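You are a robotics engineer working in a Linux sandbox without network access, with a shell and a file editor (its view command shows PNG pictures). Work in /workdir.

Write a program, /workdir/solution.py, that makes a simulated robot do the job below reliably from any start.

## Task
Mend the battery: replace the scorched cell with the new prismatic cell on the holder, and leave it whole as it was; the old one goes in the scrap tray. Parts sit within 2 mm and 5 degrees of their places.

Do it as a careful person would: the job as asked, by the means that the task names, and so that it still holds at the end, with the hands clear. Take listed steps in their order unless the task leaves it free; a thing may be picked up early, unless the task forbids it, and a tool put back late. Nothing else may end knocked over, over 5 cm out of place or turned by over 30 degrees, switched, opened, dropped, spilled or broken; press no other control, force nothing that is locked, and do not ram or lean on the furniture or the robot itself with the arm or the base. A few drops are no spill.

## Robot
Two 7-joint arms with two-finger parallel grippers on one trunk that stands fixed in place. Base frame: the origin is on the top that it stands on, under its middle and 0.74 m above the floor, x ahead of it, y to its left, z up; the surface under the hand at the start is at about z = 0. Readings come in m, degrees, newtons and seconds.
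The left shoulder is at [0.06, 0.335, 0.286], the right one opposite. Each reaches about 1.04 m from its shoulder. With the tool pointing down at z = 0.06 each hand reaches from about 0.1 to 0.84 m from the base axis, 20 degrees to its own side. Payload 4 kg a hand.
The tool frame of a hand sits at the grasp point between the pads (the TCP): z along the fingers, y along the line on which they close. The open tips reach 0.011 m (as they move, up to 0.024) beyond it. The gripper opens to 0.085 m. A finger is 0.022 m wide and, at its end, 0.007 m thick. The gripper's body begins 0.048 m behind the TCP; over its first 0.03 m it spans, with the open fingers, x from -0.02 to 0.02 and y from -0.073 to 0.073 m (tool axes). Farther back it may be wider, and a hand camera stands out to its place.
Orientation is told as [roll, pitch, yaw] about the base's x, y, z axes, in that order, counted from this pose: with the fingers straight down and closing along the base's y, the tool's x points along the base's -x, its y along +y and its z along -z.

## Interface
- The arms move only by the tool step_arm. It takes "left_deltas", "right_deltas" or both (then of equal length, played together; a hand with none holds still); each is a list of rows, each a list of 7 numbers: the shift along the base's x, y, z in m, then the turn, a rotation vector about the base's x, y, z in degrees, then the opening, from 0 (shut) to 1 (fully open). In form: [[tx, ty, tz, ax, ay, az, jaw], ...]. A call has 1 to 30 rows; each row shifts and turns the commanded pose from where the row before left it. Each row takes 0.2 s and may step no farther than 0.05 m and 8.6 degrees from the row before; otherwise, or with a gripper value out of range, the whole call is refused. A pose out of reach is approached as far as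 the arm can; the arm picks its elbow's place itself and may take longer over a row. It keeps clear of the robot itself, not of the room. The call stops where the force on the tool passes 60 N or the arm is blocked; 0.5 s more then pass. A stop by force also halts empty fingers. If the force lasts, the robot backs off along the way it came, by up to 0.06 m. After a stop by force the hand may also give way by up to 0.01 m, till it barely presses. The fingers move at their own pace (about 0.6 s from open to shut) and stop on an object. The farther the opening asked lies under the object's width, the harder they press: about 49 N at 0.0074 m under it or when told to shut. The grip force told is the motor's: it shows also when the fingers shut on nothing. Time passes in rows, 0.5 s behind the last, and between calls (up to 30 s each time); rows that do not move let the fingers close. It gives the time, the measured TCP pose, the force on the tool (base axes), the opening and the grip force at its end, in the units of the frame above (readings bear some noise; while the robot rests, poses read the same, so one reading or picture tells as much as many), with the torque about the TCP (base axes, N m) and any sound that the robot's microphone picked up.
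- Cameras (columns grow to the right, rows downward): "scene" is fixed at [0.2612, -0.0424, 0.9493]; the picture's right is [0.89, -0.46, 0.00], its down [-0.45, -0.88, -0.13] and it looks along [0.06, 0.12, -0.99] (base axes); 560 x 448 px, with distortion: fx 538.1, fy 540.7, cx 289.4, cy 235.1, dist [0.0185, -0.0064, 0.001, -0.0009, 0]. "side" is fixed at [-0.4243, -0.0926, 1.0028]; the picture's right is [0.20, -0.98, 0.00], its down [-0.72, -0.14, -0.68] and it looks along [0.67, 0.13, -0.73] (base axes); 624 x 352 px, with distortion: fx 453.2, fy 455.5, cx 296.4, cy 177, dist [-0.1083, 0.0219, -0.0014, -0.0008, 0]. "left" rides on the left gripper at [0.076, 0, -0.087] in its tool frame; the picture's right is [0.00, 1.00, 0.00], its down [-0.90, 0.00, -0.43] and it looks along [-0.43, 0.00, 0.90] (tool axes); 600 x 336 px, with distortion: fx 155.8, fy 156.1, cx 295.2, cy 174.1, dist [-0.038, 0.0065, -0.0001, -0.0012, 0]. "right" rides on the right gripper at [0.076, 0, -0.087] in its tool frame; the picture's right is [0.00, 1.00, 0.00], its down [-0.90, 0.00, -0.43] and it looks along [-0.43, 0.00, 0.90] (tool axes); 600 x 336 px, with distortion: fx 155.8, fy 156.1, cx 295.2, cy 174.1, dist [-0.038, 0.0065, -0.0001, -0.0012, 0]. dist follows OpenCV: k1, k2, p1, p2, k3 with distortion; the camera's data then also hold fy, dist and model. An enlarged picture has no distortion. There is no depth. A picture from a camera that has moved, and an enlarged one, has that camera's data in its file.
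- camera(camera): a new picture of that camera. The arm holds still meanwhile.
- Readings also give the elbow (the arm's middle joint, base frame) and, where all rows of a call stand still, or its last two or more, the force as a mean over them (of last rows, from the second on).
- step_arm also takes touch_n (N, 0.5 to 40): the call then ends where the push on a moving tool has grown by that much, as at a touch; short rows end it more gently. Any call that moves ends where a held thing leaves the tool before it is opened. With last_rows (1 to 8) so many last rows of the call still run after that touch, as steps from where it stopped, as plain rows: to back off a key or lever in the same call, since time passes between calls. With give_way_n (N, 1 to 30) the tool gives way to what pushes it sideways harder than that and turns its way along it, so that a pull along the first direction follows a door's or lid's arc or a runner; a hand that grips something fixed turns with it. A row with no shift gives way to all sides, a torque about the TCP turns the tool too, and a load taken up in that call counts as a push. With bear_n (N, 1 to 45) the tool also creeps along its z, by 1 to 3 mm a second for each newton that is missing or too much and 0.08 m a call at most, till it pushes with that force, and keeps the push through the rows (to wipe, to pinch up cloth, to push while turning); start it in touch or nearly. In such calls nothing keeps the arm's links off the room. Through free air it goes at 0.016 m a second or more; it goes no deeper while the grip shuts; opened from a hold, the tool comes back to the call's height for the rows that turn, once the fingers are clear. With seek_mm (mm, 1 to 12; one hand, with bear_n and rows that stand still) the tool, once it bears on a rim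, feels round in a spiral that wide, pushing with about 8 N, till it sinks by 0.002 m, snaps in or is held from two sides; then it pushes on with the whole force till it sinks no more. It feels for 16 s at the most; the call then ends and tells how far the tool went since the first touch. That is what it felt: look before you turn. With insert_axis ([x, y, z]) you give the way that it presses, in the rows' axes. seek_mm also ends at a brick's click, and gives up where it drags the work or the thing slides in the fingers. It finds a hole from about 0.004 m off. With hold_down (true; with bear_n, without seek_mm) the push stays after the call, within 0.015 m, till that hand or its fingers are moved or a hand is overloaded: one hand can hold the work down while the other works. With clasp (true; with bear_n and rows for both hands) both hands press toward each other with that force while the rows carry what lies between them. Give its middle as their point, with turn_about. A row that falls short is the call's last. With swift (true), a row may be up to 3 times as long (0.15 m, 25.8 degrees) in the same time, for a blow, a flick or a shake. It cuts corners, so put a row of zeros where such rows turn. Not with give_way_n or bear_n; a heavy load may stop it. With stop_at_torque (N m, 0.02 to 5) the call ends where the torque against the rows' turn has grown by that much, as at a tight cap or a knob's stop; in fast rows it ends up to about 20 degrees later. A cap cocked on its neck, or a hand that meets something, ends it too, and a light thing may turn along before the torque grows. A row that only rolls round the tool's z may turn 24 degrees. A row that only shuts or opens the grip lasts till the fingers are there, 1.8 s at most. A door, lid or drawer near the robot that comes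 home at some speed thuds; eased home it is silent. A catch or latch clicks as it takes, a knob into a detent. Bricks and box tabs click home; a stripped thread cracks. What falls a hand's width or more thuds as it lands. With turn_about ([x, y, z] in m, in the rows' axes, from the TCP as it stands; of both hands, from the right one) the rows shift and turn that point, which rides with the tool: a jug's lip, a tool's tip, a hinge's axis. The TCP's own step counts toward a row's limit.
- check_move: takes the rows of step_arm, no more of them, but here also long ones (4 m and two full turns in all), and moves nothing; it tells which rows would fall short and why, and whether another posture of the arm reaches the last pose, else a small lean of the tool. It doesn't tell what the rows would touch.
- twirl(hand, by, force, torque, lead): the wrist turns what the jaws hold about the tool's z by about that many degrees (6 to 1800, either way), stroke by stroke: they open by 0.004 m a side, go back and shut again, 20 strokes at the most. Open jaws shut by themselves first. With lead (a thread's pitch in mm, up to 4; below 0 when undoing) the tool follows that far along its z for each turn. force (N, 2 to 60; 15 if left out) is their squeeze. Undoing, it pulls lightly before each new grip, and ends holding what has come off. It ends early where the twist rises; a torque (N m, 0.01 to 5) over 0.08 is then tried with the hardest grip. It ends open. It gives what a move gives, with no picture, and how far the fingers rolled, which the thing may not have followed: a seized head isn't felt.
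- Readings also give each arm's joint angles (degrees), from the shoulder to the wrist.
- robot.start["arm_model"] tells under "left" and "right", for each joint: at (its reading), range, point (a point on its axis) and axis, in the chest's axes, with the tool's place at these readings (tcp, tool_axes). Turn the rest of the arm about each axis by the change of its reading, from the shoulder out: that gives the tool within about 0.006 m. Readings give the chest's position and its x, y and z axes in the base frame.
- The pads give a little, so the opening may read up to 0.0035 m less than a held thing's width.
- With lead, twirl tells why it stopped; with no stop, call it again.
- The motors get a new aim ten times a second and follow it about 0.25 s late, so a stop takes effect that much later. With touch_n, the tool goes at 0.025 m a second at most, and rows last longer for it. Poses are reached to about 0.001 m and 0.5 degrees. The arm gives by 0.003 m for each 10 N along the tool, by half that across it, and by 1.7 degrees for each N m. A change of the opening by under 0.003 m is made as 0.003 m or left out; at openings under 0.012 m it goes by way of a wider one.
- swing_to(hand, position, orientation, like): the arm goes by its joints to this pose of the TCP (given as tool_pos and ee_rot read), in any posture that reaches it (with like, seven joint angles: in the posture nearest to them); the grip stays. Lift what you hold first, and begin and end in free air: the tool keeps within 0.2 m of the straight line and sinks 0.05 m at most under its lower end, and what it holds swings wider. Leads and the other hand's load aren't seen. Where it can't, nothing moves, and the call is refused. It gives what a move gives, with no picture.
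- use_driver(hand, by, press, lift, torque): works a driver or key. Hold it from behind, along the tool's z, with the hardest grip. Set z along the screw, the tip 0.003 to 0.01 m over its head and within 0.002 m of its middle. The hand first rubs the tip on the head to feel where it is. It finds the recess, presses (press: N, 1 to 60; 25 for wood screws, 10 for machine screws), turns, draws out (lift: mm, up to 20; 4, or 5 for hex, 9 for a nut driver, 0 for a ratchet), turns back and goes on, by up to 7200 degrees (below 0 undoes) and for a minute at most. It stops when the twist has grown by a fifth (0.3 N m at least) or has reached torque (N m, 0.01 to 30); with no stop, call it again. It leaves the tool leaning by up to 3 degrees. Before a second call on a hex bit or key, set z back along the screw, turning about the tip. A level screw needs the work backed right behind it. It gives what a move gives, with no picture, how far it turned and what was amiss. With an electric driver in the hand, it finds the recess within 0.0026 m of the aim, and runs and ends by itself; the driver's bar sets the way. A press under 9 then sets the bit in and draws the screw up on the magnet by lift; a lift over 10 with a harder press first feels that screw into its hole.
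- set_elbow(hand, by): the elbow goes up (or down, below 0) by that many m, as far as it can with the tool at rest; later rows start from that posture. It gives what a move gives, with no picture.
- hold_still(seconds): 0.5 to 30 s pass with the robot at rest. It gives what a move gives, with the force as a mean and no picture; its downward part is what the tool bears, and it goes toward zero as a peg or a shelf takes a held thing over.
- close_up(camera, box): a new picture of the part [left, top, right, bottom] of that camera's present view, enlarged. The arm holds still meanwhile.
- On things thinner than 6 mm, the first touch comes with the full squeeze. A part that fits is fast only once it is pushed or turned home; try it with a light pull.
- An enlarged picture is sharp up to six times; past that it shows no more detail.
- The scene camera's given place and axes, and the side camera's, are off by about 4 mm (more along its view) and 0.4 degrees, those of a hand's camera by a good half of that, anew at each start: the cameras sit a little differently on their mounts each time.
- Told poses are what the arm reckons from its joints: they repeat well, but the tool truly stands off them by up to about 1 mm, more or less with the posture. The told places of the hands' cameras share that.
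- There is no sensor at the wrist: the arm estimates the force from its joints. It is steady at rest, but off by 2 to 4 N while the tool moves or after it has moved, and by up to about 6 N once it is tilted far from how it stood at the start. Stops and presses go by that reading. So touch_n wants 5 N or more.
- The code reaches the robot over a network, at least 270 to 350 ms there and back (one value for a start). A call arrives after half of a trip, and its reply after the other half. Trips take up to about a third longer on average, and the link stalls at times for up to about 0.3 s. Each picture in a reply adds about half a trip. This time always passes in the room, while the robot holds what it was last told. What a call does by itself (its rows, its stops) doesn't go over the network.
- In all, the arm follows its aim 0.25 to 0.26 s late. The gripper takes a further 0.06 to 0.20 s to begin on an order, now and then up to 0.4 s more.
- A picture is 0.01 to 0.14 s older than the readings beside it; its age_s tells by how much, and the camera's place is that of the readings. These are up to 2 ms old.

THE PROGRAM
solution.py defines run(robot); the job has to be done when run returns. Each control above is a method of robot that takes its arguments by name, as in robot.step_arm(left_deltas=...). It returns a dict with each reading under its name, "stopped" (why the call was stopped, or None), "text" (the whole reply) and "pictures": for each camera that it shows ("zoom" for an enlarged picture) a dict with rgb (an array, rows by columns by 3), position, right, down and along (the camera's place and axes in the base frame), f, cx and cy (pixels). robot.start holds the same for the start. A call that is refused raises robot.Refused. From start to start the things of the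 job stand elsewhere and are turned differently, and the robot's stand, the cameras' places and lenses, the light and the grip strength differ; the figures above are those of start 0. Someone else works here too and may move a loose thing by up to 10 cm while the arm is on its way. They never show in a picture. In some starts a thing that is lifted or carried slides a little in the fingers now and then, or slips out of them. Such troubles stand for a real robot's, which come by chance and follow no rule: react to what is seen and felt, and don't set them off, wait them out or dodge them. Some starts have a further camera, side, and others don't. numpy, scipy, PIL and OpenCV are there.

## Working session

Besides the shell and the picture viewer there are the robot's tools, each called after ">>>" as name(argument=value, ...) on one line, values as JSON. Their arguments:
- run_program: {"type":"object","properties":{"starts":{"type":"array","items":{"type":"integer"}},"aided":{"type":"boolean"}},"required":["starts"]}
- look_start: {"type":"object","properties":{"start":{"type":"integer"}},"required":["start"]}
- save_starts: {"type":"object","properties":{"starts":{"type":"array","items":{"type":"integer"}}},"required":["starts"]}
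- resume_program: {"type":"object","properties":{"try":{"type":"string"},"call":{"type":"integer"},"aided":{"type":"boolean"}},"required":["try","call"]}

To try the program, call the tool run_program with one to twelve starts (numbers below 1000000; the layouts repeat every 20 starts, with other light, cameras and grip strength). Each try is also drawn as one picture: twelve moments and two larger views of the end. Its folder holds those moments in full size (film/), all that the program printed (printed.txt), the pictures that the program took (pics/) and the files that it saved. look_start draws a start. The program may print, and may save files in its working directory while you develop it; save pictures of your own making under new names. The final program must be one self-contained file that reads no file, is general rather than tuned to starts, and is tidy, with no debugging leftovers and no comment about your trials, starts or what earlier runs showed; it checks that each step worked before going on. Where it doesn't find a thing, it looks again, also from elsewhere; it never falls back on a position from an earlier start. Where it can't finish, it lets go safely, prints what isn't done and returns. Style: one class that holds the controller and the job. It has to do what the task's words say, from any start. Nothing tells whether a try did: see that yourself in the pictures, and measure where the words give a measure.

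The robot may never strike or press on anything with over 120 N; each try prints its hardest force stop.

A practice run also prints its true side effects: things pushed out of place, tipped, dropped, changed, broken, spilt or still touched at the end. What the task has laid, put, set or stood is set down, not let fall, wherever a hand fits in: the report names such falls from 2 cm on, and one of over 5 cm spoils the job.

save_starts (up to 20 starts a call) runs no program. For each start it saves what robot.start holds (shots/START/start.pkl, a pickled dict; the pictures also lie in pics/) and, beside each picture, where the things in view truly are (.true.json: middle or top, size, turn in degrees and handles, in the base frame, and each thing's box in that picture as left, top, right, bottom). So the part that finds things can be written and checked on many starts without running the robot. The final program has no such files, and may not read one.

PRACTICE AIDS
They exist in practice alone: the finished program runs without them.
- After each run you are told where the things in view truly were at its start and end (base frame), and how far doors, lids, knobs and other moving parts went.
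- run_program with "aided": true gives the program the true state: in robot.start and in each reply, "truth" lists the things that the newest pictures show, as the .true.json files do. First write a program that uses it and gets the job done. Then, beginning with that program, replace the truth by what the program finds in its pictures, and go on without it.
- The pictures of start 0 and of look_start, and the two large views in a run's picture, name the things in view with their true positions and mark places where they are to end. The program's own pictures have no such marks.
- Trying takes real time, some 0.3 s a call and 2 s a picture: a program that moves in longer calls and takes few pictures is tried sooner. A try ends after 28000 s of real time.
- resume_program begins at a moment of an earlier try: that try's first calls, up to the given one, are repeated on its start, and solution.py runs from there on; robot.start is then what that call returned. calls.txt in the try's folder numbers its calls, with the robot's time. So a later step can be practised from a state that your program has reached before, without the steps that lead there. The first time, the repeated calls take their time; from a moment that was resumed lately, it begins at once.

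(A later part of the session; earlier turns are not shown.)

```bash
cd /workdir && sed -n 318,470p src/a_head.py
```

```text
MAST_BOXES = np.array([[(-0.05, -0.045, 0), (0.052, 0.045, 0.085)], [(-0.105, -0.03, 0.06), (0.068, 0.03, 0.135)],
                       [(-0.3, -0.16, 0.8), (-0.05, 0.16, 1.0)]])
MAST_BALLS = np.c_[beads((-0.008, 0, 0.14), (-0.185, 0, 0.8), 26), np.full(26, 0.023)]
HAND_BALL_COUNT, LINK_BALL_COUNT = len(hand_balls(0)), 19
NO_BALLS = np.zeros((0, 4))
HAND_EYE, HAND_GAZE = (0.076, 0, -0.087), (-0.43, 0, 0.9)
MAP_ORIGIN, MAP_SHAPE, MAP_PITCH, MAP_TALLEST = np.array([-0.4, -0.9, 0.005]), (140, 175, 90), 0.01, 28
MAP_PLACES = (MAP_ORIGIN[:2] + MAP_PITCH * grid(*map(np.arange, MAP_SHAPE[:2]))).reshape(*MAP_SHAPE[:2], 2)


def fingertips(tool, opening):
    """The corners at the ends of the fingers."""
    return carry(tool, grid([-0.011, 0.011], [-opening / 2 - 0.007, opening / 2 + 0.007], [tip_reach(opening)]))


def arm_model(start, hand):
    """An arm's joints as twists in the base frame, with the tool's pose at the told joint angles."""
    told = start["arm_model"][hand]
    chest, tool = pose(start["chest position"]), pose(told["tcp"])
    chest[:3, :3], tool[:3, :3] = np.transpose(start["chest axes"]), np.transpose(told["tool_axes"])
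    points, axes = carry(chest, told["point"]), told["axis"] @ chest[:3, :3].T
    axes /= np.linalg.norm(axes, axis=1, keepdims=True)
    twists = np.zeros((7, 4, 4))
    twists[:, :3, :3], twists[:, :3, 3] = np.cross(np.eye(3), axes[:, None]), np.cross(points, axes)
    tool = chest @ tool
    tool[:3, :3] = Rotation.from_matrix(tool[:3, :3]).as_matrix()
    foot = np.c_[beads(points[0] * (1, 1, 0), points[1], 9), [0.049] * 7 + [0.058, 0.062]]
    return {"at": np.array(told["at"]), "range": np.array(told["range"]), "twists": twists, "tool": tool,
            "points": points, "axes": axes, "foot": foot}


def forward(arm, joints):
    """Tool poses, joint points and joint axes for rows of joint angles."""
    angles = np.radians(joints - arm["at"])[..., None, None]
    frames = np.eye(4) + np.sin(angles) * arm["twists"] + (1 - np.cos(angles)) * (arm["twists"] @ arm["twists"])
    for joint in range(1, 7):
        frames[:, joint] = frames[:, joint - 1] @ frames[:, joint]
    points = (frames[..., :3, :3] @ arm["points"][..., None])[..., 0] + frames[..., :3, 3]
    return frames[:, 6] @ arm["tool"], points, (frames[..., :3, :3] @ arm["axes"][..., None])[..., 0]


def solve(arm, joints, targets, rounds):
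    """The nearest joint angles that bring the tool to the targets, and which of them are usable."""
    for _ in range(rounds):
        tools, points, axes = forward(arm, joints)
        turns = Rotation.from_matrix(targets[..., :3, :3] @ np.swapaxes(tools[:, :3, :3], 1, 2)).as_rotvec()
        error = np.hstack([targets[..., :3, 3] - tools[:, :3, 3], 0.3 * turns])
        rates = np.concatenate([np.cross(axes, tools[:, None, :3, 3] - points), 0.3 * axes], 2)
        stiffness = np.swapaxes(rates, 1, 2) @ rates + 1e-4 * np.eye(6)
        step = (rates @ np.linalg.solve(stiffness, error[..., None]))[..., 0]
        joints = joints + np.degrees(step / np.maximum(1, 2 * np.abs(step).max(1, keepdims=True)))
    slack = np.minimum(joints - arm["range"][:, 0], arm["range"][:, 1] - joints)
    usable = (np.linalg.norm(error, axis=1) < 0.002) & (slack.min(1) > 4)
    return joints, usable & (joints[:, 3] > 22) & (np.abs(joints[:, 5]) > 12)


def follow(arm, joints, path):
    """The postures that each row of joint angles runs through along a path, and which get through."""
    postures, usable = [], True
    for target in path:
        last = joints
        joints, reached = solve(arm, joints, target, 3)
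        usable &= reached & (np.abs(joints - last).max(1) < 16)
        postures.append(joints)
    return np.stack(postures, 1), usable


def some_postures(arm, count, swivel):
    """Elbow-up postures all round the shoulder, with the tool about straight down."""
    low, high = np.array([(-170, -15, -swivel, 60, -swivel / 3, 0, -170), (170, 50, swivel, 130, swivel / 3, 0, 170)])
    joints = np.random.default_rng(0).uniform(low, high, (count, 7))
    joints[:, 5] = np.clip(180 - joints[:, 1] - joints[:, 3], 25, 105)
    return joints


def arm_balls(arm, joints, tool_balls):
    """For each posture the balls on an arm: first those of the tool, then forearm and upper arm."""
    tools, points, axes = forward(arm, joints)
    shoulder, elbow, wrist = points[:, 1], points[:, 3], points[:, 5]
    centres = [carry(tools, tool_balls[:, :3]), beads(wrist - 0.022 * axes[:, 5], wrist + 0.022 * axes[:, 5], 2),
               beads(wrist, elbow, 9)[:, 1:-1], beads(elbow - 0.025 * axes[:, 3], elbow + 0.025 * axes[:, 3], 2),
               beads(elbow, shoulder, 10)[:, 1:-1]]
    radii = np.r_[tool_balls[:, 3], [0.043] * 2, [0.05] * 7, [0.052] * 2, [0.06] * 8]
    return np.dstack([np.concatenate(centres, 1), np.broadcast_to(radii, (len(joints), len(radii)))])


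def ball_gaps(balls, others):
    """The gap from each ball to the nearest of the others."""
    gaps = cdist(balls[..., :3].reshape(-1, 3), others[:, :3]) - others[:, 3]
    return gaps.min(1).reshape(balls.shape[:-1]) - balls[..., 3]


def load_balls(model):
    """Balls that cover the outside of a part, in its own frame."""
    low, high = model["bounds"][0] + 0.008, model["bounds"][1] - 0.008
    centres = grid(*[np.linspace(a, b, int((b - a) / 0.028) + 2) for a, b in zip(low, high)])
    centres = centres[np.min([box_distance(box, centres) for box in model["boxes"]], axis=0) < 0.006]
    return np.c_[centres, np.full(len(centres), 0.012)]


# ----------------------------------------------------------------------------------- pictures
def colour_labels(rgb):
    """The name of each pixel's colour, with its brightness judged against that of the green mat."""
    hue, saturation, value = cv2.split(cv2.cvtColor(rgb.astype(np.float32), cv2.COLOR_RGB2HSV))
    greenish = (hue > 115) & (hue < 178) & (saturation > 0.24)
    mat = np.percentile(value[greenish], 70) if greenish.mean() > 0.03 else 135.0
    labels = np.full(hue.shape, GREY, np.uint8)
    labels[value < 0.62 * mat] = DARK
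    labels[(saturation < 0.24) & (value > 0.85 * mat)] = WHITE
    labels[greenish & (value > 0.47 * mat)] = GREEN
    labels[(hue > 192) & (hue < 290) & (saturation > np.where(hue < 225, 0.45, 0.35)) & (value > 0.3 * mat)] = BLUE
    labels[((hue > 335) | (hue < 11)) & (saturation > 0.5) & (value > 0.4 * mat)] = RED
    labels[(hue >= 11) & (hue < 50) & (saturation > 0.48) & (value > 0.62 * mat)] = ORANGE
    return labels


def project(view, points):
    """Pixels and depths of points; what lies beside or behind the lens goes far off the picture."""
    local = (points - view["eye"]) @ view["axes"].T
    depth = local[..., 2]
    x, y = (local[..., axis] / np.maximum(depth, 1e-4) for axis in (0, 1))
    square = x * x + y * y
    k1, k2, p1, p2 = view["dist"][:4]
    gain = np.where(square < 9, 1 + k1 * square + k2 * square ** 2, 10)
    x, y = (x * gain + 2 * p1 * x * y + p2 * (square + 2 * x * x),
            y * gain + 2 * p2 * x * y + p1 * (square + 2 * y * y))
    return np.clip(np.stack([x, y], -1) * view["focal"] + view["centre"], -1e4, 1e4), depth


def labels_at(view, points):
    """The colour seen at each point, or -1 where it is off the picture or behind the robot."""
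    pixels, depth = project(view, points)
    column, row = (np.rint(pixels[..., axis]).astype(np.int32) for axis in (0, 1))
    height, width = view["labels"].shape
    seen = (column >= 0) & (column < width) & (row >= 0) & (row < height) & (depth > 0)
    column, row = column * seen, row * seen
    return np.where(seen & (view["cover"][row, column] > depth), view["labels"][row, column].astype(np.int8), -1)


def outline_in(view, points):
    return cv2.convexHull(np.rint(project(view, points)[0]).astype(np.int32))


def explained(view, model, where):
    """A view in which a known thing hides what is behind it, and its own colours are raised by KNOWN."""
    points, normals = carry(where, model["spots"][:, :3]), model["spots"][:, 3:6] @ where[:3, :3].T
    pixels, depths = project(view, points)
    shown = np.flatnonzero((((view["eye"] - points) * normals).sum(1) > 0) & (depths > 0.02))
    expected, cover = np.full_like(view["labels"], GREEN), np.full_like(view["cover"], 9)
    for index in shown[np.argsort(-depths[shown])]:
        pixel, size = np.rint(pixels[index]).astype(int).tolist(), round(view["focal"][0] * 0.004 / depths[index])
        cv2.circle(expected, pixel, size, model["spots"][index, 6], -1)
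        cv2.circle(cover, pixel, size, depths[index] + 0.006, -1)
```

```bash
cd /workdir && sed -n '420,$p' src/c_work.py
```

```text
        way = next(self.push_ways(name), None)
        if not way:
            return
        above, start, end, _ = way.poses
        self.set_jaw(way.hand, 0)
        self.begin(way._replace(poses=[above, start], postures=way.postures[:6], near=tuple(self.things)))
        self.reach_in(way.hand, start)
        self.last_seen[name] = shifted(self.things.pop(name), (end - start)[:3, 3])
        self.move(way.hand, [end], 0.005, touch_n=10)
        self.move(way.hand, [shifted(self.tool(way.hand), 0.1 * (start - end)[:3, 3] + (0, 0, 0.1))], 0.015)

    def fit(self, name):
        """Put a part on the battery, lined up by sight, and press it home."""
        def onward(hand, held, opening):
            if tilt_of(inverse(held) @ DOWN) > (13 if "cell" in name else 36) or abs(held[1, 1]) < 0.9:
                return None
            return cheapest(self.fit_ways(hand, name, held, opening))

        if name in self.fitted:
            self.pull(name)
        elif self.setbacks > 1 and not self.carrier(name):
            self.clear_round("battery")
        way = self.fetch(name, onward)
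        hand, planned = way.hand, self.things["battery"]
        self.begin(way)
        self.look(hand, "battery")
        self.check_unmoved("battery", planned)
        for height in (LIFTS[name] - 0.005, LIFTS[name] - 0.018):
            if not self.look_at_load(hand):
                self.park(hand)
                raise Setback(f"cannot see how the {name} lies in the hand")
            target = self.aim(hand, self.things["battery"] @ self.seats[name], way.poses[2])
            self.move(hand, [raised(self.tool(hand), max(target[2, 3] + height - self.tool(hand)[2, 3], 0))])
            self.settle_at(hand, raised(target, height))
        self.sounds = []
        if not (-0.007 < self.lower(hand, target, 8) < 0.005 and self.press(hand, name)):
            self.move(hand, [raised(target, LIFTS[name])], 0.01)
            raise Setback(f"the {name} does not go home")
        self.fitted.add(name)
        self.release(hand, self.release_opening(hand), backed(self.tool(hand), 0.07))
        self.sight(hand, "battery")

    def press(self, hand, name):
        """Push on in small steps till the part snaps home, and ease off again; tells whether it is home."""
        slides_in = "cell" in name and not self.cell_is_tight
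        resting, pushed, stopped = self.upward_force(hand), 0, None
        while not (self.heard("snap") or stopped or pushed > 0.04):
            if self.upward_force(hand) - resting > (15 if slides_in else 49):
                break
            stopped = self.rows(hand, [(0, 0, -0.001, 0, 0, 0)] * 2)
            pushed += 0.002
        if not stopped:
            self.rows(hand, [(0, 0, pushed / 5, 0, 0, 0)] * 4)
        return self.heard("snap") or "cell" in name or not self.comes_off(hand, (0.01,))

    # ---- the job
    def take_off(self, name):
        if name in self.fitted:
            self.pull(name)
        if not self.carrier(name) and "battery" in self.neighbours(name, 0.03):
            self.fetch(name, self.parking(self.things[name], name, rests(name)))
        self.empty_hands()

    def find_scorched_cell(self):
        """Tell the scorched cell by its burnt vent, and which way round it sits by its red pole."""
        view = self.look(self.look_at_battery(), "battery")
        battery, patch = self.things["battery"], grid([-0.002, 0, 0.002], [-0.002, 0, 0.002], [0.081])
        vents = [np.mean(labels_at(view, carry(battery @ seat, patch)) == DARK) for seat in POCKETS]
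        if sorted(vents)[-1] < 0.7 or sorted(vents)[-2] > 0.3:
            raise Setback("cannot tell which cell is scorched")
        pocket, pole = int(np.argmax(vents)), grid([-0.007, 0.007], [-0.02, -0.015, -0.01], [0.081])
        seat = max((POCKETS[pocket], POCKETS[pocket] @ FLIP),
                   key=lambda each: np.mean(labels_at(view, carry(battery @ each, pole)) == RED))
        self.pocket, self.seats["old cell"], self.seats["new cell"] = pocket, seat, seat
        self.fitted.add("old cell")

    def scrap_old_cell(self):
        """Draw the scorched cell and set it down in the tray; one that fell in there is set down anew."""
        if "old cell" in self.fitted:
            self.pull("old cell")
        if not self.is_in_tray() or ("old cell" in self.fallen and self.best_grip("old cell", self.tray_way)):
            if self.setbacks and (hand := self.stand_over("tray", self.things["tray"])):
                self.look(hand, "tray")
            way = self.fetch("old cell", self.tray_way)
            self.set_down(way)
            self.look(way.hand, "tray")
        if not self.is_in_tray():
            raise Setback("the old cell is not in the tray")

    def is_in_tray(self):
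        if "old cell" not in self.things:
            return False
        inside = inverse(self.things["tray"]) @ self.things["old cell"]
        corners = carry(inside, box_corners(MODELS["old cell"]["boxes"][0]))
        return bool(np.all(np.abs(corners[:, :2]) < (0.077, 0.062)) and corners[:, 2].min() < 0.012)

    def clear_hands(self):
        """Let go of what is still held, as safely as can be, and lift the hands away from the work."""
        self.let_go_of_case()
        for hand, side in SIDES.items():
            if self.load[hand] and self.setbacks < 3:
                self.park(hand)
            elif self.load[hand]:
                self.lower(hand, raised(self.tool(hand), 0.03 - self.tool(hand)[2, 3]), 7)
                self.release(hand, self.release_opening(hand), backed(self.tool(hand), 0.07))
            if self.tool(hand)[2, 3] < 0.25:
                self.visit([hand], [pose((0.36, side * 0.3, SURVEY_HEIGHT), yaw) @ DOWN for yaw in range(0, 360, 90)])

    def recover(self):
        """Get back to a known state: the case let go, and all that has got away found again."""
        self.let_go_of_case()
        for name in ("battery", "tray", *WORK_GRIPS):
            if name in self.last_seen and name not in {*self.things, *self.fitted} and not self.carrier(name):
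                self.find_again(name)

    def attempt(self, step, *arguments):
        """Try a step till it works, recovering from setbacks; tells whether it did."""
        for self.setbacks in range(ATTEMPTS):
            try:
                if step != self.clear_hands:
                    self.recover()
                step(*arguments)
                return True
            except (Setback, LookupError, ValueError, cv2.error) as trouble:
                print(f"{type(trouble).__name__}: {trouble}")
        return False

    def mend(self):
        """Go through the steps of the job in their order and tell what, if anything, is left undone."""
        steps = [("find the parts", self.survey),
                 ("take off the lid", self.take_off, "lid"),
                 ("take off the bridge", self.take_off, "bridge"),
                 ("find the scorched cell", self.find_scorched_cell),
                 ("put the scorched cell in the tray", self.scrap_old_cell),
                 ("put in the new cell", self.fit, "new cell"),
                 ("put the bridge back", self.fit, "bridge"),
                 ("put the lid back", self.fit, "lid")]
        while steps and self.attempt(*steps[0][1:]):
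            steps.pop(0)
        self.attempt(self.clear_hands)
        print("Not done: " + "; ".join(step[0] for step in steps) if steps else "The battery is mended.")


def run(robot):
    BatteryMender(robot).mend()
```

```bash
cd /workdir && cat src/c_look.py
```

```text
    def visit(self, hands, targets):
        """Take one of some empty hands to the best of some poses; gives the hand, if any could get there."""
        way = cheapest(self.plan(hand, [target], self.opening(hand))
                       for hand in hands if not self.load[hand] for target in targets)
        if way:
            self.begin(way)
        return way and way.hand

    def views_from(self, stands):
        """Pictures from the fixed cameras and from each empty hand at some stands (x, outward y, turn)."""
        views = []
        for (hand, side), (x, y, yaw) in itertools.product(SIDES.items(), stands):
            if self.visit([hand], [pose((x, side * y, SURVEY_HEIGHT), -side * yaw) @ DOWN]):
                views.append(self.picture(hand))
        return views + [self.picture(camera) for camera in self.lenses if camera not in HANDS]

    def find_things(self, views):
        """Look for the things of the job among all that stands on the mat; gives the heights seen."""
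        heights, solid = carve(views)
        depth = ndimage.distance_transform_edt((heights > 0) & bench_of(heights)) * MAP_PITCH
        places, self.things = np.dstack([MAP_PLACES, np.zeros(heights.shape)]), {}
        unclaimed = heights < 20
        for name in ("battery", "tray", "holder", "new cell"):
            model = self.model(name)
            size = np.ptp(model["bounds"], axis=0)
            fits = unclaimed & (depth > size[:2].min() / 2 - 0.012) & (heights * MAP_PITCH > size[2] / 2)
            found = search(model, [pose()], views, places[fits])
            if found and found[0][0] > LEAST_SCORE[name]:
                self.things[name] = found[0][1]
                if name == "battery":
                    unclaimed &= box_distance(model["bounds"], carry(inverse(found[0][1]), places)) > 0.005
        return heights, solid

    def map_room(self, heights, solid):
        """Distances to all that is neither the robot nor a thing of the job; round the mat stand walls."""
        bench, places = bench_of(heights), np.dstack([MAP_PLACES, np.full(heights.shape, 0.01)])
        shoulders = np.min([np.linalg.norm(MAP_PLACES - arm["points"][0, :2], axis=2) for arm in self.arms.values()], 0)
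        known = (shoulders < 0.17) | (box_distance(np.array([(-0.4, -0.08, 0), (0.1, 0.08, 1)]), places) < 0.03)
        for name, where in self.things.items():
            known |= box_distance(self.model(name)["bounds"], carry(inverse(where), places)) < 0.025
        blobs = ndimage.label((heights > 0) & ndimage.binary_erosion(bench, iterations=2) & ~known)[0]
        foreign = (np.bincount(blobs.ravel()) > 3)[blobs] & (blobs > 0)
        levels = np.arange(MAP_SHAPE[2])
        taken = foreign[..., None] & (levels < heights[..., None])
        overhang = ndimage.maximum_filter(taken[..., :MAP_TALLEST], (17, 17, 1)) & solid
        overhang &= ndimage.binary_dilation(foreign)[..., None]
        taken[..., 13:MAP_TALLEST] |= overhang[..., 13:]
        taken[~bench & (shoulders > 0.25)] = True
        self.room = (ndimage.distance_transform_edt(~taken) * MAP_PITCH - MAP_PITCH / 2).astype(np.float32)
        self.bench = bench & ~ndimage.binary_erosion(foreign, iterations=2)
        unseen = (shoulders < 0.13) | (np.linalg.norm(MAP_PLACES, axis=2) < 0.12) | (MAP_PLACES[..., 0] < 0.02)
        self.elbow_room = ndimage.distance_transform_edt(bench & ~foreign & ~unseen) * MAP_PITCH

    def survey(self):
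        """Raise the hands, calibrate their cameras and take stock of the bench."""
        views = [self.picture(camera) for camera in self.lenses if camera not in HANDS]
        for hand in HANDS:
            now = self.tool(hand)
            inward = 0.08 * (self.arms[hand]["points"][1] - now[:3, 3]) * (not self.setbacks)
            self.move(hand, [shifted(now, (*inward[:2], max(SURVEY_HEIGHT - now[2, 3], 0)))])
            self.calibrate(hand)
            views.append(self.picture(hand))
        for stands in SURVEY_STANDS:
            views += self.views_from(stands)
            heights, solid = self.find_things(views)
            if missing := {"battery", "tray", "new cell"} - set(self.things):
                self.things = {}
            else:
                return self.map_room(heights, solid)
        raise Setback("found no " + " and no ".join(sorted(missing)))

    def where(self, name):
        return self.things["battery"] @ self.seats[name] if name in self.fitted else self.things[name]

    def forget(self, name):
        """Give up a thing's place, so that it is searched for before the work goes on."""
        if name in self.things:
            self.last_seen[name] = self.things.pop(name)

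    def middle(self, name):
        return carry(self.where(name), self.model(name)["bounds"]).mean(0)

    def gaps_round(self, name, where):
        """The gap from a loose part at a pose to each of the other things."""
        balls = carry(where, load_balls(self.model(name))[:, :3])
        return {other: box_distance(self.model(other)["bounds"], carry(inverse(place), balls)).min() - 0.008
                for other, place in self.things.items() if other != name}

    def neighbours(self, name, gap, where=None):
        """The other things that a loose one lies on, in or close to."""
        gaps = self.gaps_round(name, self.things[name] if where is None else where)
        return tuple(other for other in gaps if gaps[other] < gap)

    def close_up_of(self, hand, name, where, show_load=False):
        around = self.model(name)["bounds"] + [[-0.018], [0.018]]
        return self.close_up(hand, carry(where, box_corners(around)), show_load)

    def among_things(self, name, views):
        """Views in which to look for a loose part, with the other things accounted for."""
        for other, where in self.things.items():
            if name in WORK_GRIPS and other not in (name, "tray"):
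                views = [explained(view, self.model(other), where) for view in views]
        return views

    def solid_points(self, name):
        """Points of the battery that cannot lie inside a loose part; the lid is hollow."""
        if name not in WORK_GRIPS or name == "lid":
            return np.zeros((0, 3))
        points = self.model("battery")["spots"][:, :3]
        if self.pocket is not None:
            points = points[np.any(np.abs(points - POCKETS[self.pocket][:3, 3])[:, :2] > (0.013, 0.027), axis=1)]
        return carry(self.things["battery"], points)

    def measure(self, name, level, leaning, views):
        """The pose of a thing in close views, from guesses that keep their tilt and others; None if it isn't there."""
        model, fits = self.model(name), []
        for index, guess in enumerate(level + leaning):
            spin, leans = np.abs(guess[:3, :3].T), index >= len(level)
            leeway = [0.005] * 3 + [6] * 3 if leans else np.r_[spin @ (0.005, 0.005, 0.002), spin @ (0.02, 0.02, 5)]
            where, share, hits = fit_edges(model, guess, views, leeway)
            score = match_scores(model, where[None], views, 400, 0)[0]
            twin = {"new cell": "old cell", "old cell": "new cell"}.get(name)
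            mistaken = twin and match_scores(MODELS[twin], where[None], views, 400, 0)[0] > score + 0.03
            sunk = sinking(model, where[None], self.solid_points(name))[0] > 0.004
            if share > LEAST_SHARE + 0.1 * leans and score > LEAST_AGREEMENT and not mistaken and not sunk:
                fits.append((np.log(hits) + share / 2 + score - 0.15 * leans, where))
        return ranked(fits)[0][1] if fits else None

    def measure_near(self, name, guess, view):
        """The pose of a thing that should be near a guess, perhaps the other way round; None if it isn't there."""
        model, views = self.model(name), self.among_things(name, [view])
        twins, just_opened = [guess], self.fitted == {"bridge"} and self.pocket is None
        if "cell" in name and tilt_of(guess) > 20:
            twins = look_alikes(model, guess)
        elif "cell" in name or name == "bridge" or (name == "battery" and just_opened):
            twins.append(guess @ FLIP)
        polished = ranked(polish(model, twin, views) for twin in twins)[0][1]
        level = [polished] + [guess] * int(apart(polished, guess)[1] < 90)
        may_lean = name in WORK_GRIPS and (not is_level(guess) or self.neighbours(name, 0.006, guess))
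        if not may_lean:
            return self.measure(name, level, [], views)
        rate = free_rating(model, views, carry(guess, model["bounds"]).mean(0), self.solid_points(name))
        return self.measure(name, level, [level[-1], tumble(model, polished, rate)[1]], views)

    def sight(self, hand, name):
        """Measure a thing from where the hand is; gives the view, or None and forgets it if it isn't there."""
        guess = self.last_seen[name] = self.things[name]
        view = self.close_up_of(hand, name, guess)
        where = self.measure_near(name, guess, view)
        if where is None:
            self.forget(name)
            return None
        if name == "battery" and apart(where, guess)[1] > 90:
            self.seats["lid"] = FLIP @ self.seats["lid"]
        self.things[name] = where
        return view

    def look(self, hand, name):
        view = self.sight(hand, name)
        if view is None:
            raise Setback(f"the {name} is not where it was")
        return view

    def look_at_load(self, hand):
        """Measure how a part lies in the fingers, since it may have slid or turned in them."""
        name, held = self.load[hand]
        tool = self.tool(hand)
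        where = fit_in_hand(MODELS[name], tool, held, self.close_up_of(hand, name, tool @ held, show_load=True))
        if where is not None:
            self.load[hand] = name, inverse(tool) @ where
        return where is not None

    def stand_over(self, name, where, turns=(0, 180, 90, 270)):
        """Bring an empty hand to where its camera has a good view down on a thing; gives the hand."""
        corners = carry(where, box_corners(self.model(name)["bounds"]))
        for height, aside in ((0.085, 0.04), (0.13, 0.03), (0.17, 0.09)):
            spot = (*corners.mean(0)[:2], corners[:, 2].max() + height)
            stands = [pose(spot, yaw_of(where) + turn) @ pose((aside, 0, 0)) @ DOWN for turn in turns]
            if hand := self.visit(HANDS, stands[:2]) or self.visit(HANDS, stands[2:]):
                if self.opening(hand) < 0.03:
                    self.set_jaw(hand, 0.05)
                return hand
        return None

    def look_at_battery(self):
        hand = self.stand_over("battery", self.things["battery"])
        if not hand:
            raise Setback("no hand can look at the battery")
        return hand

    def is_on_seat(self, name):
        """Whether a part that got away has dropped back on its seat, told by the bright colours of its top."""
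        model, seat = MODELS[name], self.things["battery"] @ self.seats[name]
        view = self.close_up_of(self.look_at_battery(), "battery", self.things["battery"])
        if "cell" not in name:
            where = self.measure_near(name, seat, view)
            return where is not None and apart(where, seat)[0] < 0.004 and tilt_of(where) < 3
        spots = model["spots"][(model["spots"][:, 5] > 0) & (model["spots"][:, 6] == RED)]
        return np.mean(labels_at(view, carry(seat, spots[:, :3])) == RED) > 0.5

    def resting_places(self, name, spot, reach):
        """The points near a spot on which a lost thing may rest: on the bench, in the tray and on other things."""
        near = self.bench & (np.linalg.norm(MAP_PLACES - spot[:2], axis=2) < reach)
        places = np.c_[MAP_PLACES[near], np.zeros(near.sum())]
        for other, where in self.things.items():
            model = self.model(other)
            under = box_distance(model["bounds"], carry(inverse(where), places * (1, 1, 0) + (0, 0, 0.005))) < 0.004
            top = max(carry(where, box_corners(box))[:, 2].max() for box in model["boxes"] if np.ptp(box[:, 1]) > 0.04)
            places[under, 2] = 0.004 if other == "tray" else np.nan if "cell" in other else top
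        return places[np.isfinite(places[:, 2]) & ((places[:, 2] == 0) | (name in WORK_GRIPS))]

    def inspect(self, name, guess):
        """Look from two sides at where a lost thing seems to be; gives its pose, if it is there."""
        model, views, turns = self.model(name), [], (0, 180, 90, 270)
        spot = carry(guess, model["bounds"]).mean(0)
        while len(views) < 2 and (hand := self.stand_over(name, guess, turns)):
            views.append(self.close_up(hand, spot + grid(*[(-0.08, 0.08)] * 2, (-0.02, 0.03))))
            taken = yaw_of(self.tool(hand) @ DOWN) - yaw_of(guess)
            turns = (taken + 100, taken - 100, taken + 160, taken - 60, taken + 60)
        if not views:
            return None
        views = self.among_things(name, views)
        level = search(model, rests(name), views, self.resting_places(name, spot, 0.05))[:6]
        leaning = search_freely(model, views, guess, self.solid_points(name))[:6] if name in WORK_GRIPS else []
        where = self.measure(name, [where for _, where in level], [where for _, where in leaning], views)
        if where is not None and name == "battery":
            where = nearer_way_round(where, self.last_seen[name])
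            turned = red_end_votes(model, where @ FLIP, views) > red_end_votes(model, where, views) + 5
            return where @ FLIP if turned else where
        if where is None or name not in WORK_GRIPS:
            return where
        twins = look_alikes(model, where)
        return self.measure(name, twins, [], views) if is_level(where) else self.measure(name, twins[:1], twins, views)

    def find_again(self, name):
        """Search for a thing that has moved or fallen: first round where it was, then all over the bench."""
        views, last = [self.picture(camera) for camera in self.lenses], self.last_seen[name]
        over_battery = name in self.seats and np.linalg.norm((last - self.things["battery"])[:2, 3]) < 0.08
        if over_battery:
            if self.is_on_seat(name):
                return self.fitted.add(name)
            views += [self.picture(hand) for hand in HANDS]
        for stands, reach in zip(((), *SURVEY_STANDS), (0.25, 0.5, 1.0)):
            views += self.views_from(stands) if stands else []
            places = self.resting_places(name, last[:3, 3], reach)
            found = search(self.model(name), rests(name), self.among_things(name, views), places)
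            guesses = [guess for score, guess in found if score > LEAST_SCORE[name] - 0.15]
            if over_battery and not stands:
                guesses.insert(0, raised(self.things["battery"] @ self.seats[name], 0.025))
            elif not stands:
                guesses.insert(1, raised(last, -carry(last, box_corners(self.model(name)["bounds"]))[:, 2].min()))
            while guesses:
                if (where := self.inspect(name, guesses[0])) is not None:
                    self.things[name] = nearer_way_round(where, last) if name == "lid" else where
                    return None
                guesses = [guess for guess in guesses if apart(guess, guesses[0])[0] > 0.07][:2]
        raise Setback(f"cannot find the {name}")
```

```bash
cd /workdir && cat src/b_core.py
```

```text
# ------------------------------------------------------------------------- controller and job
class Setback(Exception):
    """A step did not go as it should."""


Way = collections.namedtuple("Way", "cost hand poses postures opening near load")
Grip = collections.namedtuple("Grip", "tool held width opening cost")


def top_grips(name, fitted):
    """Grips on the handle or the upper end of an upright part; their tool poses are in the part's frame."""
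    height, width, opening = WORK_GRIPS[name]
    leans = (0, 15, -15, 30, -30) + (45, -45, 60, -60) * (not fitted)
    for lean, flip in itertools.product((0, 12, -12) if fitted and "cell" in name else leans, (pose(), FLIP)):
        tool = flip @ pose((0, 0, height), pitch=lean) @ DOWN
        if "cell" not in name:
            tool = raised(tool, MODELS[name]["boxes"][0, 1, 2] + 0.002 - fingertips(tool, width)[:, 2].min())
        yield Grip(tool, inverse(tool), width, opening, 1.2 * abs(lean))


def handle_end_grips(name):
    """Slanting grips on the two ends of the lid's handle, by which the lid is turned upright from its side."""
    for lean, flip in itertools.product((45, -45, 35, -35, 55, -55) if name == "lid" else (), (pose(), FLIP)):
        tool = pose(roll=lean) @ flip @ pose(yaw=90) @ DOWN
        corner = min(fingertips(tool, 0.056), key=lambda point: point[2])
        tool = shifted(tool, (0, -corner[1], LID["boxes"][0, 1, 2] + 0.001 - corner[2]))
        yield Grip(tool, inverse(tool), 0.056, 0.072, 60 + abs(abs(lean) - 45))


def side_grips(name, where):
    """Grips across the body of a part, however it lies: at its middle or near an end, deep or by the fingertips.

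    A finger on the open side of the lid needs a corner, where it meets the rims of two walls.
    """
    body = MODELS[name]["boxes"][0]
    sizes, corners = body[1] - body[0], carry(where, box_corners(MODELS[name]["bounds"]))
    for axis, side in itertools.product(np.flatnonzero((sizes > 0.01) & (sizes < 0.07)), (1, -1)):
        across, width = side * where[:3, axis], sizes[axis]
        on_rim = name == "lid" and axis == 2
        if abs(across[2]) > (0.5 if on_rim else 0.7) or (on_rim and abs(where[2, 1]) < 0.7):
            continue
        ahead = np.cross(across, (0, 0, 1)) / np.linalg.norm(across[:2])
        ends = np.diag(sizes / 2 - 0.014)[(sizes > 0.04) & (np.arange(3) != axis)]
        offsets = np.array([(0.054, 0, 0), (-0.054, 0, 0)]) if on_rim else (np.zeros(3), *ends, *-ends)
        for offset, lean in itertools.product(offsets, (0, 20, -20, 35, -35, 50, -50) + (62, -62) * (name != "lid")):
            frame = pose(carry(where, body + offset).mean(0))
            frame[:3, :3] = np.c_[ahead, across, np.cross(ahead, across)]
            deep = frame @ pose(pitch=lean) @ DOWN
            deep = backed(deep, max(-carry(inverse(deep), corners)[:, 2].min() - 0.028, 0))
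            deep = raised(deep, max(0.003 - fingertips(deep, width)[:, 2].min(), 0))
            depths = np.arange(0.004, 0.05, 0.002)
            pads = carry(inverse(where) @ deep, grid([0], [0], tip_reach(width) - depths))
            depths = depths[box_distance(body, pads) < 0]
            for back in [0] * len(depths[:1]) + [depth - 0.015 for depth in depths[-1:] if depth > 0.021]:
                tool, cost = inverse(where) @ backed(deep, back), 80 + abs(lean) + 800 * (np.linalg.norm(offset) + back)
                yield Grip(tool, inverse(tool), width, min(width + 0.016, FULL_OPENING), cost)


def scooping_grips(name, where):
    """Grips on a bridge that lies aslant on its back: the closing fingers stand it up on its lower long edge."""
    if name != "bridge" or where[2, 2] > 0 or abs(where[2, 1]) < 0.45:
        return
    middle = carry(where, BRIDGE["boxes"][0]).mean(0)
    floor = max(carry(where, box_corners(BRIDGE["boxes"][0]))[:, 2].min(), 0) * (middle[2] > 0.022)
    frame = pose((*middle[:2], floor), yaw_of(where))
    on_edge = frame @ stood(name, [(0, np.copysign(90, where[2, 1]))])[0]
    for lean, flip in itertools.product((0, 15, -15), (pose(), FLIP)):
        tool = frame @ flip @ pose(pitch=lean) @ DOWN
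        tool = backed(tool, (floor + 0.0015 - fingertips(tool, 0.043)[:, 2].min()) / -tool[2, 2])
        yield Grip(inverse(where) @ tool, inverse(tool) @ on_edge, 0.02, 0.064, 80 + 2 * abs(lean))


def cheapest(ways):
    return min((way for way in ways if way), key=lambda way: way.cost, default=None)


class BatteryMender:
    def __init__(self, robot):
        self.robot = robot
        self.state = dict(robot.start)
        self.lenses = robot.start["pictures"]
        self.arms = {hand: arm_model(robot.start, hand) for hand in HANDS}
        self.waypoints = {hand: self.make_waypoints(self.arms[hand]) for hand in HANDS}
        self.eyes = {hand: (np.array(HAND_EYE), self.lens_axes(self.lenses[hand]) @ self.tool(hand)[:3, :3])
                     for hand in HANDS}
        self.jaw = dict.fromkeys(HANDS, 1.0)
        self.load = dict.fromkeys(HANDS)
        self.holder = None
        self.hold_exit = None
        self.setbacks = 0
        self.chance = np.random.default_rng(0)
        self.sounds = []
        self.nudge = np.zeros(3)
        self.last_seen = {}
        self.fallen = set()
        self.cell_is_tight = False
        self.things = {}
        self.fitted = {"lid", "bridge"}
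        self.pocket = None
        self.models = {}
        self.seats = {"lid": LID_SEAT, "bridge": BRIDGE_SEAT}
        self.room = None
        self.bench = None
        self.elbow_room = None

    # ---- readings
    def tool(self, hand):
        return pose(self.state[hand + "_tool_pos"], *self.state[hand + "_ee_rot"][::-1]) @ DOWN

    def joints(self, hand):
        return np.array([self.state[hand + "_joint angles"]], float)

    def opening(self, hand):
        return self.state[hand + "_opening"]

    def upward_force(self, hand):
        return self.state[hand + "_force"][2]

    def heard(self, sound):
        return any(sound in line for line in self.sounds)

    def call(self, control, **arguments):
        try:
            self.state.update(getattr(self.robot, control)(**arguments))
        except self.robot.Refused as refusal:
            raise Setback(f"{control} was refused: {refusal}") from refusal
        self.sounds += [line for line in self.state["text"].splitlines() if line.startswith("heard")]
        return self.state["stopped"]

    # ---- what is in the way
    def model(self, name):
        """The model of a part, or of the battery with what is now fitted to it."""
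        if name != "battery":
            return MODELS[name]
        key = (self.pocket, *sorted(self.fitted))
        if key not in self.models:
            cells = [(MODELS["new cell"], seat) for index, seat in enumerate(POCKETS)
                     if index != self.pocket and "lid" not in self.fitted]
            parts = [(MODELS[part], self.seats[part]) for part in self.fitted
                     if part == "lid" or "lid" not in self.fitted]
            self.models[key] = joined(WHITE, CASE, *cells, *parts)
        return self.models[key]

    def tool_balls(self, opening, load):
        """The balls on a load, if any, and on a hand, in the tool frame."""
        if not load:
            return hand_balls(opening)
        extra = load_balls(self.model(load[0]))
        return np.vstack([np.c_[carry(load[1], extra[:, :3]), extra[:, 3]], hand_balls(opening)])

    def balls(self, hand, joints=None, opening=None, load=None):
        """The balls on an arm; left out, its posture, opening and load are the present ones."""
        if opening is None:
            opening, load = self.opening(hand), self.load[hand]
        joints = self.joints(hand) if joints is None else joints
        return arm_balls(self.arms[hand], joints, self.tool_balls(opening, load))

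    def gaps_to_things(self, centres, radii, near, on_robot):
        """For balls, of which the last so many are on the robot and the rest on a load, the gaps to all but the arms.

        What is named in near may be all but touched by the robot, and met by the load.
        """
        leeway = np.where(np.arange(centres.shape[1])[::-1] < on_robot, 0.004, 1.0)
        gaps = np.minimum(centres[..., 2] + leeway * bool(near), self.room_distance(centres))
        for box in MAST_BOXES:
            gaps = np.minimum(gaps, box_distance(box, centres) - 0.004)
        for name, where in self.things.items():
            local, model = carry(inverse(where), centres), self.model(name)
            distances = box_distance(model["bounds"], local)
            close = distances < radii + 0.03
            solids = model.get("solids", model["boxes"])
            distances[close] = np.min([box_distance(box, local[close]) for box in solids], axis=0)
            gaps = np.minimum(gaps, distances + leeway * (name in near))
        return gaps - radii

    def clearance(self, hand, balls, other_arm, near=()):
        """For each posture and ball of an arm its gap to the room, the things and the robot."""
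        gaps = self.gaps_to_things(balls[..., :3], balls[..., 3], near, HAND_BALL_COUNT + LINK_BALL_COUNT)
        body = np.vstack([MAST_BALLS, self.arms[OTHER[hand]]["foot"], other_arm])
        gaps = np.minimum(gaps, ball_gaps(balls, body) - 0.004)
        wrist = slice(2 - LINK_BALL_COUNT)
        gaps[:, wrist] = np.minimum(gaps[:, wrist], ball_gaps(balls[:, wrist], self.arms[hand]["foot"]) - 0.004)
        return gaps

    def room_distance(self, points):
        if self.room is None:
            return np.maximum(points[..., 2] - SURVEY_FLOOR, 0.22 - points[..., 0])
        cells = np.moveaxis((points - MAP_ORIGIN) / MAP_PITCH, -1, 0)
        return ndimage.map_coordinates(self.room, cells, order=1, mode="nearest")

    def is_clear(self, hand, joints):
        """Whether a run of postures keeps well clear, or at least as clear as its ends are."""
        gaps = self.clearance(hand, self.balls(hand, joints), self.balls(OTHER[hand])[0]).min(1)
        steps = np.arange(len(gaps))
        wanted = np.minimum(TRAVEL_GAP, np.minimum(gaps[0] + 0.0005 * steps, gaps[-1] + 0.0005 * steps[::-1]))
        return np.all(gaps > wanted - 0.002)

    # ---- planning
    @staticmethod
    def make_waypoints(arm):
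        joints = some_postures(arm, 700, 55)
        tools = forward(arm, joints)[0]
        level = np.array([pose(tool[:3, 3], yaw_of(tool @ DOWN)) @ DOWN for tool in tools])
        joints, usable = solve(arm, joints, level, 8)
        return joints[usable & (tools[:, 2, 3] > 0.22) & (tools[:, 2, 3] < 0.52)]

    def ways(self, hand, poses, opening, near=(), load=None, other_arm=NO_BALLS):
        """The ways in which an arm can lead its tool through some poses, the likely best first."""
        arm, path = self.arms[hand], line_through(poses)
        spans = np.linalg.norm(carry(path, [(0, 0, -0.31)])[:, 0] - arm["points"][1], axis=1)
        if spans.min() < 0.24 or spans.max() > 0.73:
            return
        balls = self.tool_balls(opening, load)
        if self.gaps_to_things(carry(path, balls[:, :3]), balls[:, 3], near, HAND_BALL_COUNT).min() < WORK_GAP:
            return
        seeds = some_postures(arm, 600, 100)
        misses = np.linalg.norm((forward(arm, seeds)[0] - poses[0])[:, :3, [0, 3]] * (0.15, 1), axis=(1, 2))
        joints, usable = solve(arm, np.vstack([self.joints(hand), seeds[np.argsort(misses)[:40]]]), poses[0], 14)
        if not usable.any():
            return
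        postures, usable = follow(arm, joints[usable], path)
        postures = postures[usable]
        slack = np.minimum(postures - arm["range"][:, 0], arm["range"][:, 1] - postures).min((1, 2))
        elbows = forward(arm, postures[:, 0])[1][:, 3, 2]
        costs = (0.15 * np.linalg.norm((postures[:, 0] - self.joints(hand)) * JOINT_WEIGHTS, axis=1)
                 + 2 * np.maximum(20 - slack, 0) + 100 * np.maximum(0.6 - elbows, 0))
        tried, whim = [], 20 * min(self.setbacks, 3) * self.chance.random()
        for index in np.argsort(costs):
            if any(np.abs(postures[index, 0] - other).max() < 12 for other in tried):
                continue
            tried.append(postures[index, 0])
            gaps = self.clearance(hand, self.balls(hand, postures[index], opening, load), other_arm, near)
            if gaps[:, :-LINK_BALL_COUNT].min() < WORK_GAP:
                return
            if gaps.min() > WORK_GAP:
                cost = costs[index] + whim + 3000 * max(0.012 - gaps.min(), 0)
                yield Way(cost, hand, poses, postures[index], opening, near, load)

    def plan(self, *arguments, **options):
        """The best of the first few ways through some poses, if there is any."""
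        return cheapest(itertools.islice(self.ways(*arguments, **options), 3))

    def route(self, hand, goal):
        """Postures by which an arm gets to a goal on straight lines in joint space, if there are any."""
        ends, arm = np.vstack([self.joints(hand), goal]), self.arms[hand]
        nearby = self.chance.normal(ends[:, None], 8 / JOINT_WEIGHTS, (2, 50, 7)).reshape(-1, 7)
        nearby = nearby[np.all((nearby > arm["range"][:, 0] + 5) & (nearby < arm["range"][:, 1] - 5), axis=1)]
        waypoints = np.vstack([self.waypoints[hand], nearby[(nearby[:, 3] > 22) & (np.abs(nearby[:, 5]) > 12)]])
        free = self.clearance(hand, self.balls(hand, waypoints), self.balls(OTHER[hand])[0]).min(1) > TRAVEL_GAP
        nodes = np.vstack([ends, waypoints[free]])
        lengths = cdist(nodes * JOINT_WEIGHTS, nodes * JOINT_WEIGHTS)
        costs, checked = lengths + 0.002 * lengths ** 2 + 25, set()
        for _ in range(900):
            before = dijkstra(costs, indices=1, return_predecessors=True)[1]
            if before[0] < 0:
                break
            chain = [0]
            while chain[-1] != 1:
                chain.append(before[chain[-1]])
            for leg in set(zip(chain, chain[1:])) - checked:
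                if not self.is_clear(hand, beads(*nodes[list(leg)], int(lengths[leg] / 2) + 2)):
                    costs[leg] = costs[leg[::-1]] = 0
                    break
                checked.add(leg)
            else:
                return nodes[chain]
        return None

    # ---- moving
    def rows(self, hand, rows, **options):
        """Send rows of shifts and turns; tells why they were stopped, if they were."""
        rows = [[*map(float, row), self.jaw[hand]] for row in rows]
        for first in range(0, len(rows), 30):
            stopped = self.call("step_arm", **{hand + "_deltas": rows[first:first + 30]}, **options)
            self.check_load(hand)
            if stopped:
                return stopped
        return None

    def move(self, hand, poses, stride=0.03, **options):
        """Lead the tool in straight lines through some poses."""
        path = line_through([self.tool(hand), *poses], stride, 7.0)
        steps = [[*(b[:3, 3] - a[:3, 3]), *turn_between(a, b)] for a, b in zip(path, path[1:])]
        stopped = self.rows(hand, steps + [np.zeros(6)] * ("touch_n" not in options), **options)
        if stopped and "touch_n" not in options:
            raise Setback(f"the {hand} arm was stopped: {stopped}")
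        if not stopped and apart(self.tool(hand), poses[-1])[0] > 0.02:
            raise Setback(f"the {hand} arm fell short")
        return stopped

    def settle_at(self, hand, target):
        """Move to a pose and take out what is left of the error."""
        for _ in range(3):
            self.move(hand, [target], 0.02)
            distance, angle = apart(self.tool(hand), target)
            if distance < 0.0004 and angle < 0.3:
                return

    def set_jaw(self, hand, opening):
        self.jaw[hand] = min(opening / FULL_OPENING, 1.0)
        self.call("step_arm", **{hand + "_deltas": [[0, 0, 0, 0, 0, 0, self.jaw[hand]]] * 2})

    def swing(self, hand, nodes):
        """Go by the joints, in hops short enough to stay on the checked route."""
        for first, second in zip(nodes, nodes[1:]):
            hops = beads(first, second, int(np.abs((second - first) * JOINT_WEIGHTS).max() / 30) + 2)[1:]
            for joints, tool in zip(hops, forward(self.arms[hand], hops)[0]):
                angles = Rotation.from_matrix((tool @ DOWN)[:3, :3]).as_euler("xyz", degrees=True)
                stopped = self.call("swing_to", hand=hand, position=tool[:3, 3].tolist(),
                                    orientation=angles.tolist(), like=joints.tolist())
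                self.check_load(hand)
                if stopped:
                    raise Setback(f"the {hand} arm was stopped: {stopped}")

    def make_way(self, hand, balls, gap=0.05):
        """Take an arm away from where the other one is going to be; tells whether it could."""
        balls, waypoints = balls.reshape(-1, 4), self.waypoints[hand]
        if hand == self.holder or ball_gaps(self.balls(hand), balls).min() > gap:
            return True
        own, tools = self.balls(hand, waypoints), forward(self.arms[hand], waypoints)[0]
        free = self.clearance(hand, own, self.balls(OTHER[hand])[0]).min(1) > TRAVEL_GAP
        room = ball_gaps(own[:, ::3], balls[::3]).min(1)
        costs = np.linalg.norm((waypoints - self.joints(hand)) * JOINT_WEIGHTS, axis=1) - 1500 * np.minimum(room, 0.2)
        costs += 2000 * (np.maximum(0.1 - tools[:, 0, 3], 0) + np.maximum(0.1 - SIDES[hand] * tools[:, 1, 3], 0))
        best = np.where(free, costs, np.inf).argmin()
        posture = waypoints[best]
        return self.travel(hand, tools[best], posture, lambda joints: np.abs(joints - posture).max() < 25)

    def travel(self, hand, target, posture, will_do):
        """Bring the tool to a target, straight if that ends in a posture that will do; tells whether it could."""
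        now = self.tool(hand)
        for height in (max(now[2, 3], target[2, 3]), 0.22, 0.3, 0.38):
            corners = [raised(end, max(height - end[2, 3], 0)) for end in (now, target)] + [target]
            postures, usable = follow(self.arms[hand], self.joints(hand), line_through([now, *corners]))
            if usable[0] and will_do(postures[0, -1]) and self.is_clear(hand, postures[0]):
                self.move(hand, corners)
                if will_do(self.joints(hand)[0]):
                    return True
                break
        nodes = self.route(hand, posture)
        if nodes is not None:
            self.swing(hand, nodes)
            self.move(hand, [target])
        return nodes is not None

    def begin(self, way):
        """Bring the tool to the first pose of a way, in a posture that gets through the rest of it."""
        hand, path = way.hand, line_through(way.poses)
        passage = self.balls(hand, np.vstack([way.postures[::2], beads(self.joints(hand)[0], way.postures[0], 6)]))
        if not self.make_way(OTHER[hand], passage):
            self.make_way(hand, self.balls(OTHER[hand]), np.inf)
            self.make_way(OTHER[hand], passage)

        def will_do(joints):
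            run, usable = follow(self.arms[hand], joints[None], path)
            balls = self.balls(hand, run[0], way.opening, way.load)
            gaps = self.clearance(hand, balls, self.balls(OTHER[hand])[0], way.near)
            return usable[0] and gaps.min() > WORK_GAP - 0.001

        if not self.travel(hand, way.poses[0], way.postures[0], will_do):
            self.make_way(OTHER[hand], passage, np.inf)
            if not self.travel(hand, way.poses[0], way.postures[0], will_do):
                raise Setback(f"the {hand} arm finds no free way")

    def check_load(self, hand):
        if self.load[hand] and "left the tool" in (self.state["stopped"] or ""):
            self.set_jaw(hand, 0)
        if self.load[hand] and self.opening(hand) < 0.004:
            (name, held), self.load[hand] = self.load[hand], None
            self.last_seen[name] = self.tool(hand) @ held
            self.fallen.add(name)
            raise Setback(f"the {name} slipped out of the {hand} hand")

    # ---- seeing
    @staticmethod
    def lens_axes(picture):
        return np.array([picture["right"], picture["down"], picture["along"]], float)

    def view(self, camera, picture, show_load=False):
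        """A picture with its camera's data, its colours and the depth at which the robot covers it."""
        eye, axes = np.array(picture["position"], float), self.lens_axes(picture)
        if camera in HANDS:
            tool = self.tool(camera)
            eye, axes = carry(tool, [self.eyes[camera][0]])[0], self.eyes[camera][1] @ tool[:3, :3].T
        smooth = cv2.GaussianBlur(picture["rgb"].astype(np.float32), (0, 0), 0.7)
        view = {"eye": eye, "axes": axes, "focal": np.array([picture["f"], picture.get("fy", picture["f"])]),
                "centre": np.array([picture["cx"], picture["cy"]]), "dist": picture.get("dist", np.zeros(5)),
                "smooth": smooth, "labels": colour_labels(smooth), "cover": np.full(smooth.shape[:2], 9, np.float32)}
        balls = [MAST_BALLS] + [self.arms[hand]["foot"] for hand in HANDS]
        balls = np.vstack(balls + [self.balls(hand, opening=self.opening(hand))[0] for hand in HANDS])
        pixels, depths = project(view, balls[:, :3])
        for index in np.argsort(-depths):
            if depths[index] > balls[index, 3] + 0.015 and np.abs(pixels[index]).max() < 3000:
                size = view["focal"][0] * balls[index, 3] / depths[index]
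                cv2.circle(view["cover"], np.rint(pixels[index]).astype(int).tolist(), int(size), depths[index], -1)
        for hand in HANDS:
            if self.load[hand] and not show_load:
                name, where = self.load[hand][0], self.tool(hand) @ self.load[hand][1]
                for box in MODELS[name]["boxes"]:
                    corners = carry(where, box_corners(box + [[-0.003], [0.003]]))
                    if project(view, corners)[1].min() > 0.01:
                        cv2.fillConvexPoly(view["cover"], outline_in(view, corners), project(view, corners)[1].min())
        return view

    def picture(self, camera):
        self.call("camera", camera=camera)
        return self.view(camera, self.state["pictures"][camera])

    def close_up(self, hand, points, show_load=False):
        """An enlarged view of some points from a hand's camera."""
        lens, (eye, axes) = self.lenses[hand], self.eyes[hand]
        wide = {"eye": eye, "axes": axes, "focal": lens["f"], "centre": (lens["cx"], lens["cy"]), "dist": np.zeros(5)}
        pixels = project(wide, carry(inverse(self.tool(hand)), points))[0]
        size = np.array(lens["rgb"].shape[1::-1])
        low, high = np.clip(pixels.min(0), 0, size), np.clip(pixels.max(0), 0, size)
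        half = size * min(max(*(high - low) / size, 0.2), 1) / 2
        middle = np.clip((low + high) / 2, half, size - half)
        self.call("close_up", camera=hand, box=np.r_[middle - half, middle + half].astype(int).tolist())
        return self.view(hand, self.state["pictures"]["zoom"], show_load)

    def calibrate(self, hand):
        """Find where a hand's camera truly sits, from its own fingers."""
        views, openings = [], []
        for opening in (0.5 * FULL_OPENING, FULL_OPENING):
            self.set_jaw(hand, opening)
            pads = grid([0.011], [-opening / 2 - 0.02, opening / 2 + 0.02], [-0.025, 0.04])
            view = self.close_up(hand, carry(self.tool(hand), pads))
            views.append(dict(view, eye=self.eyes[hand][0], axes=self.eyes[hand][1]))
            openings.append(self.opening(hand))
        self.eyes[hand] = self.eyes[hand][0] + eye_error(views, openings), self.eyes[hand][1]
```

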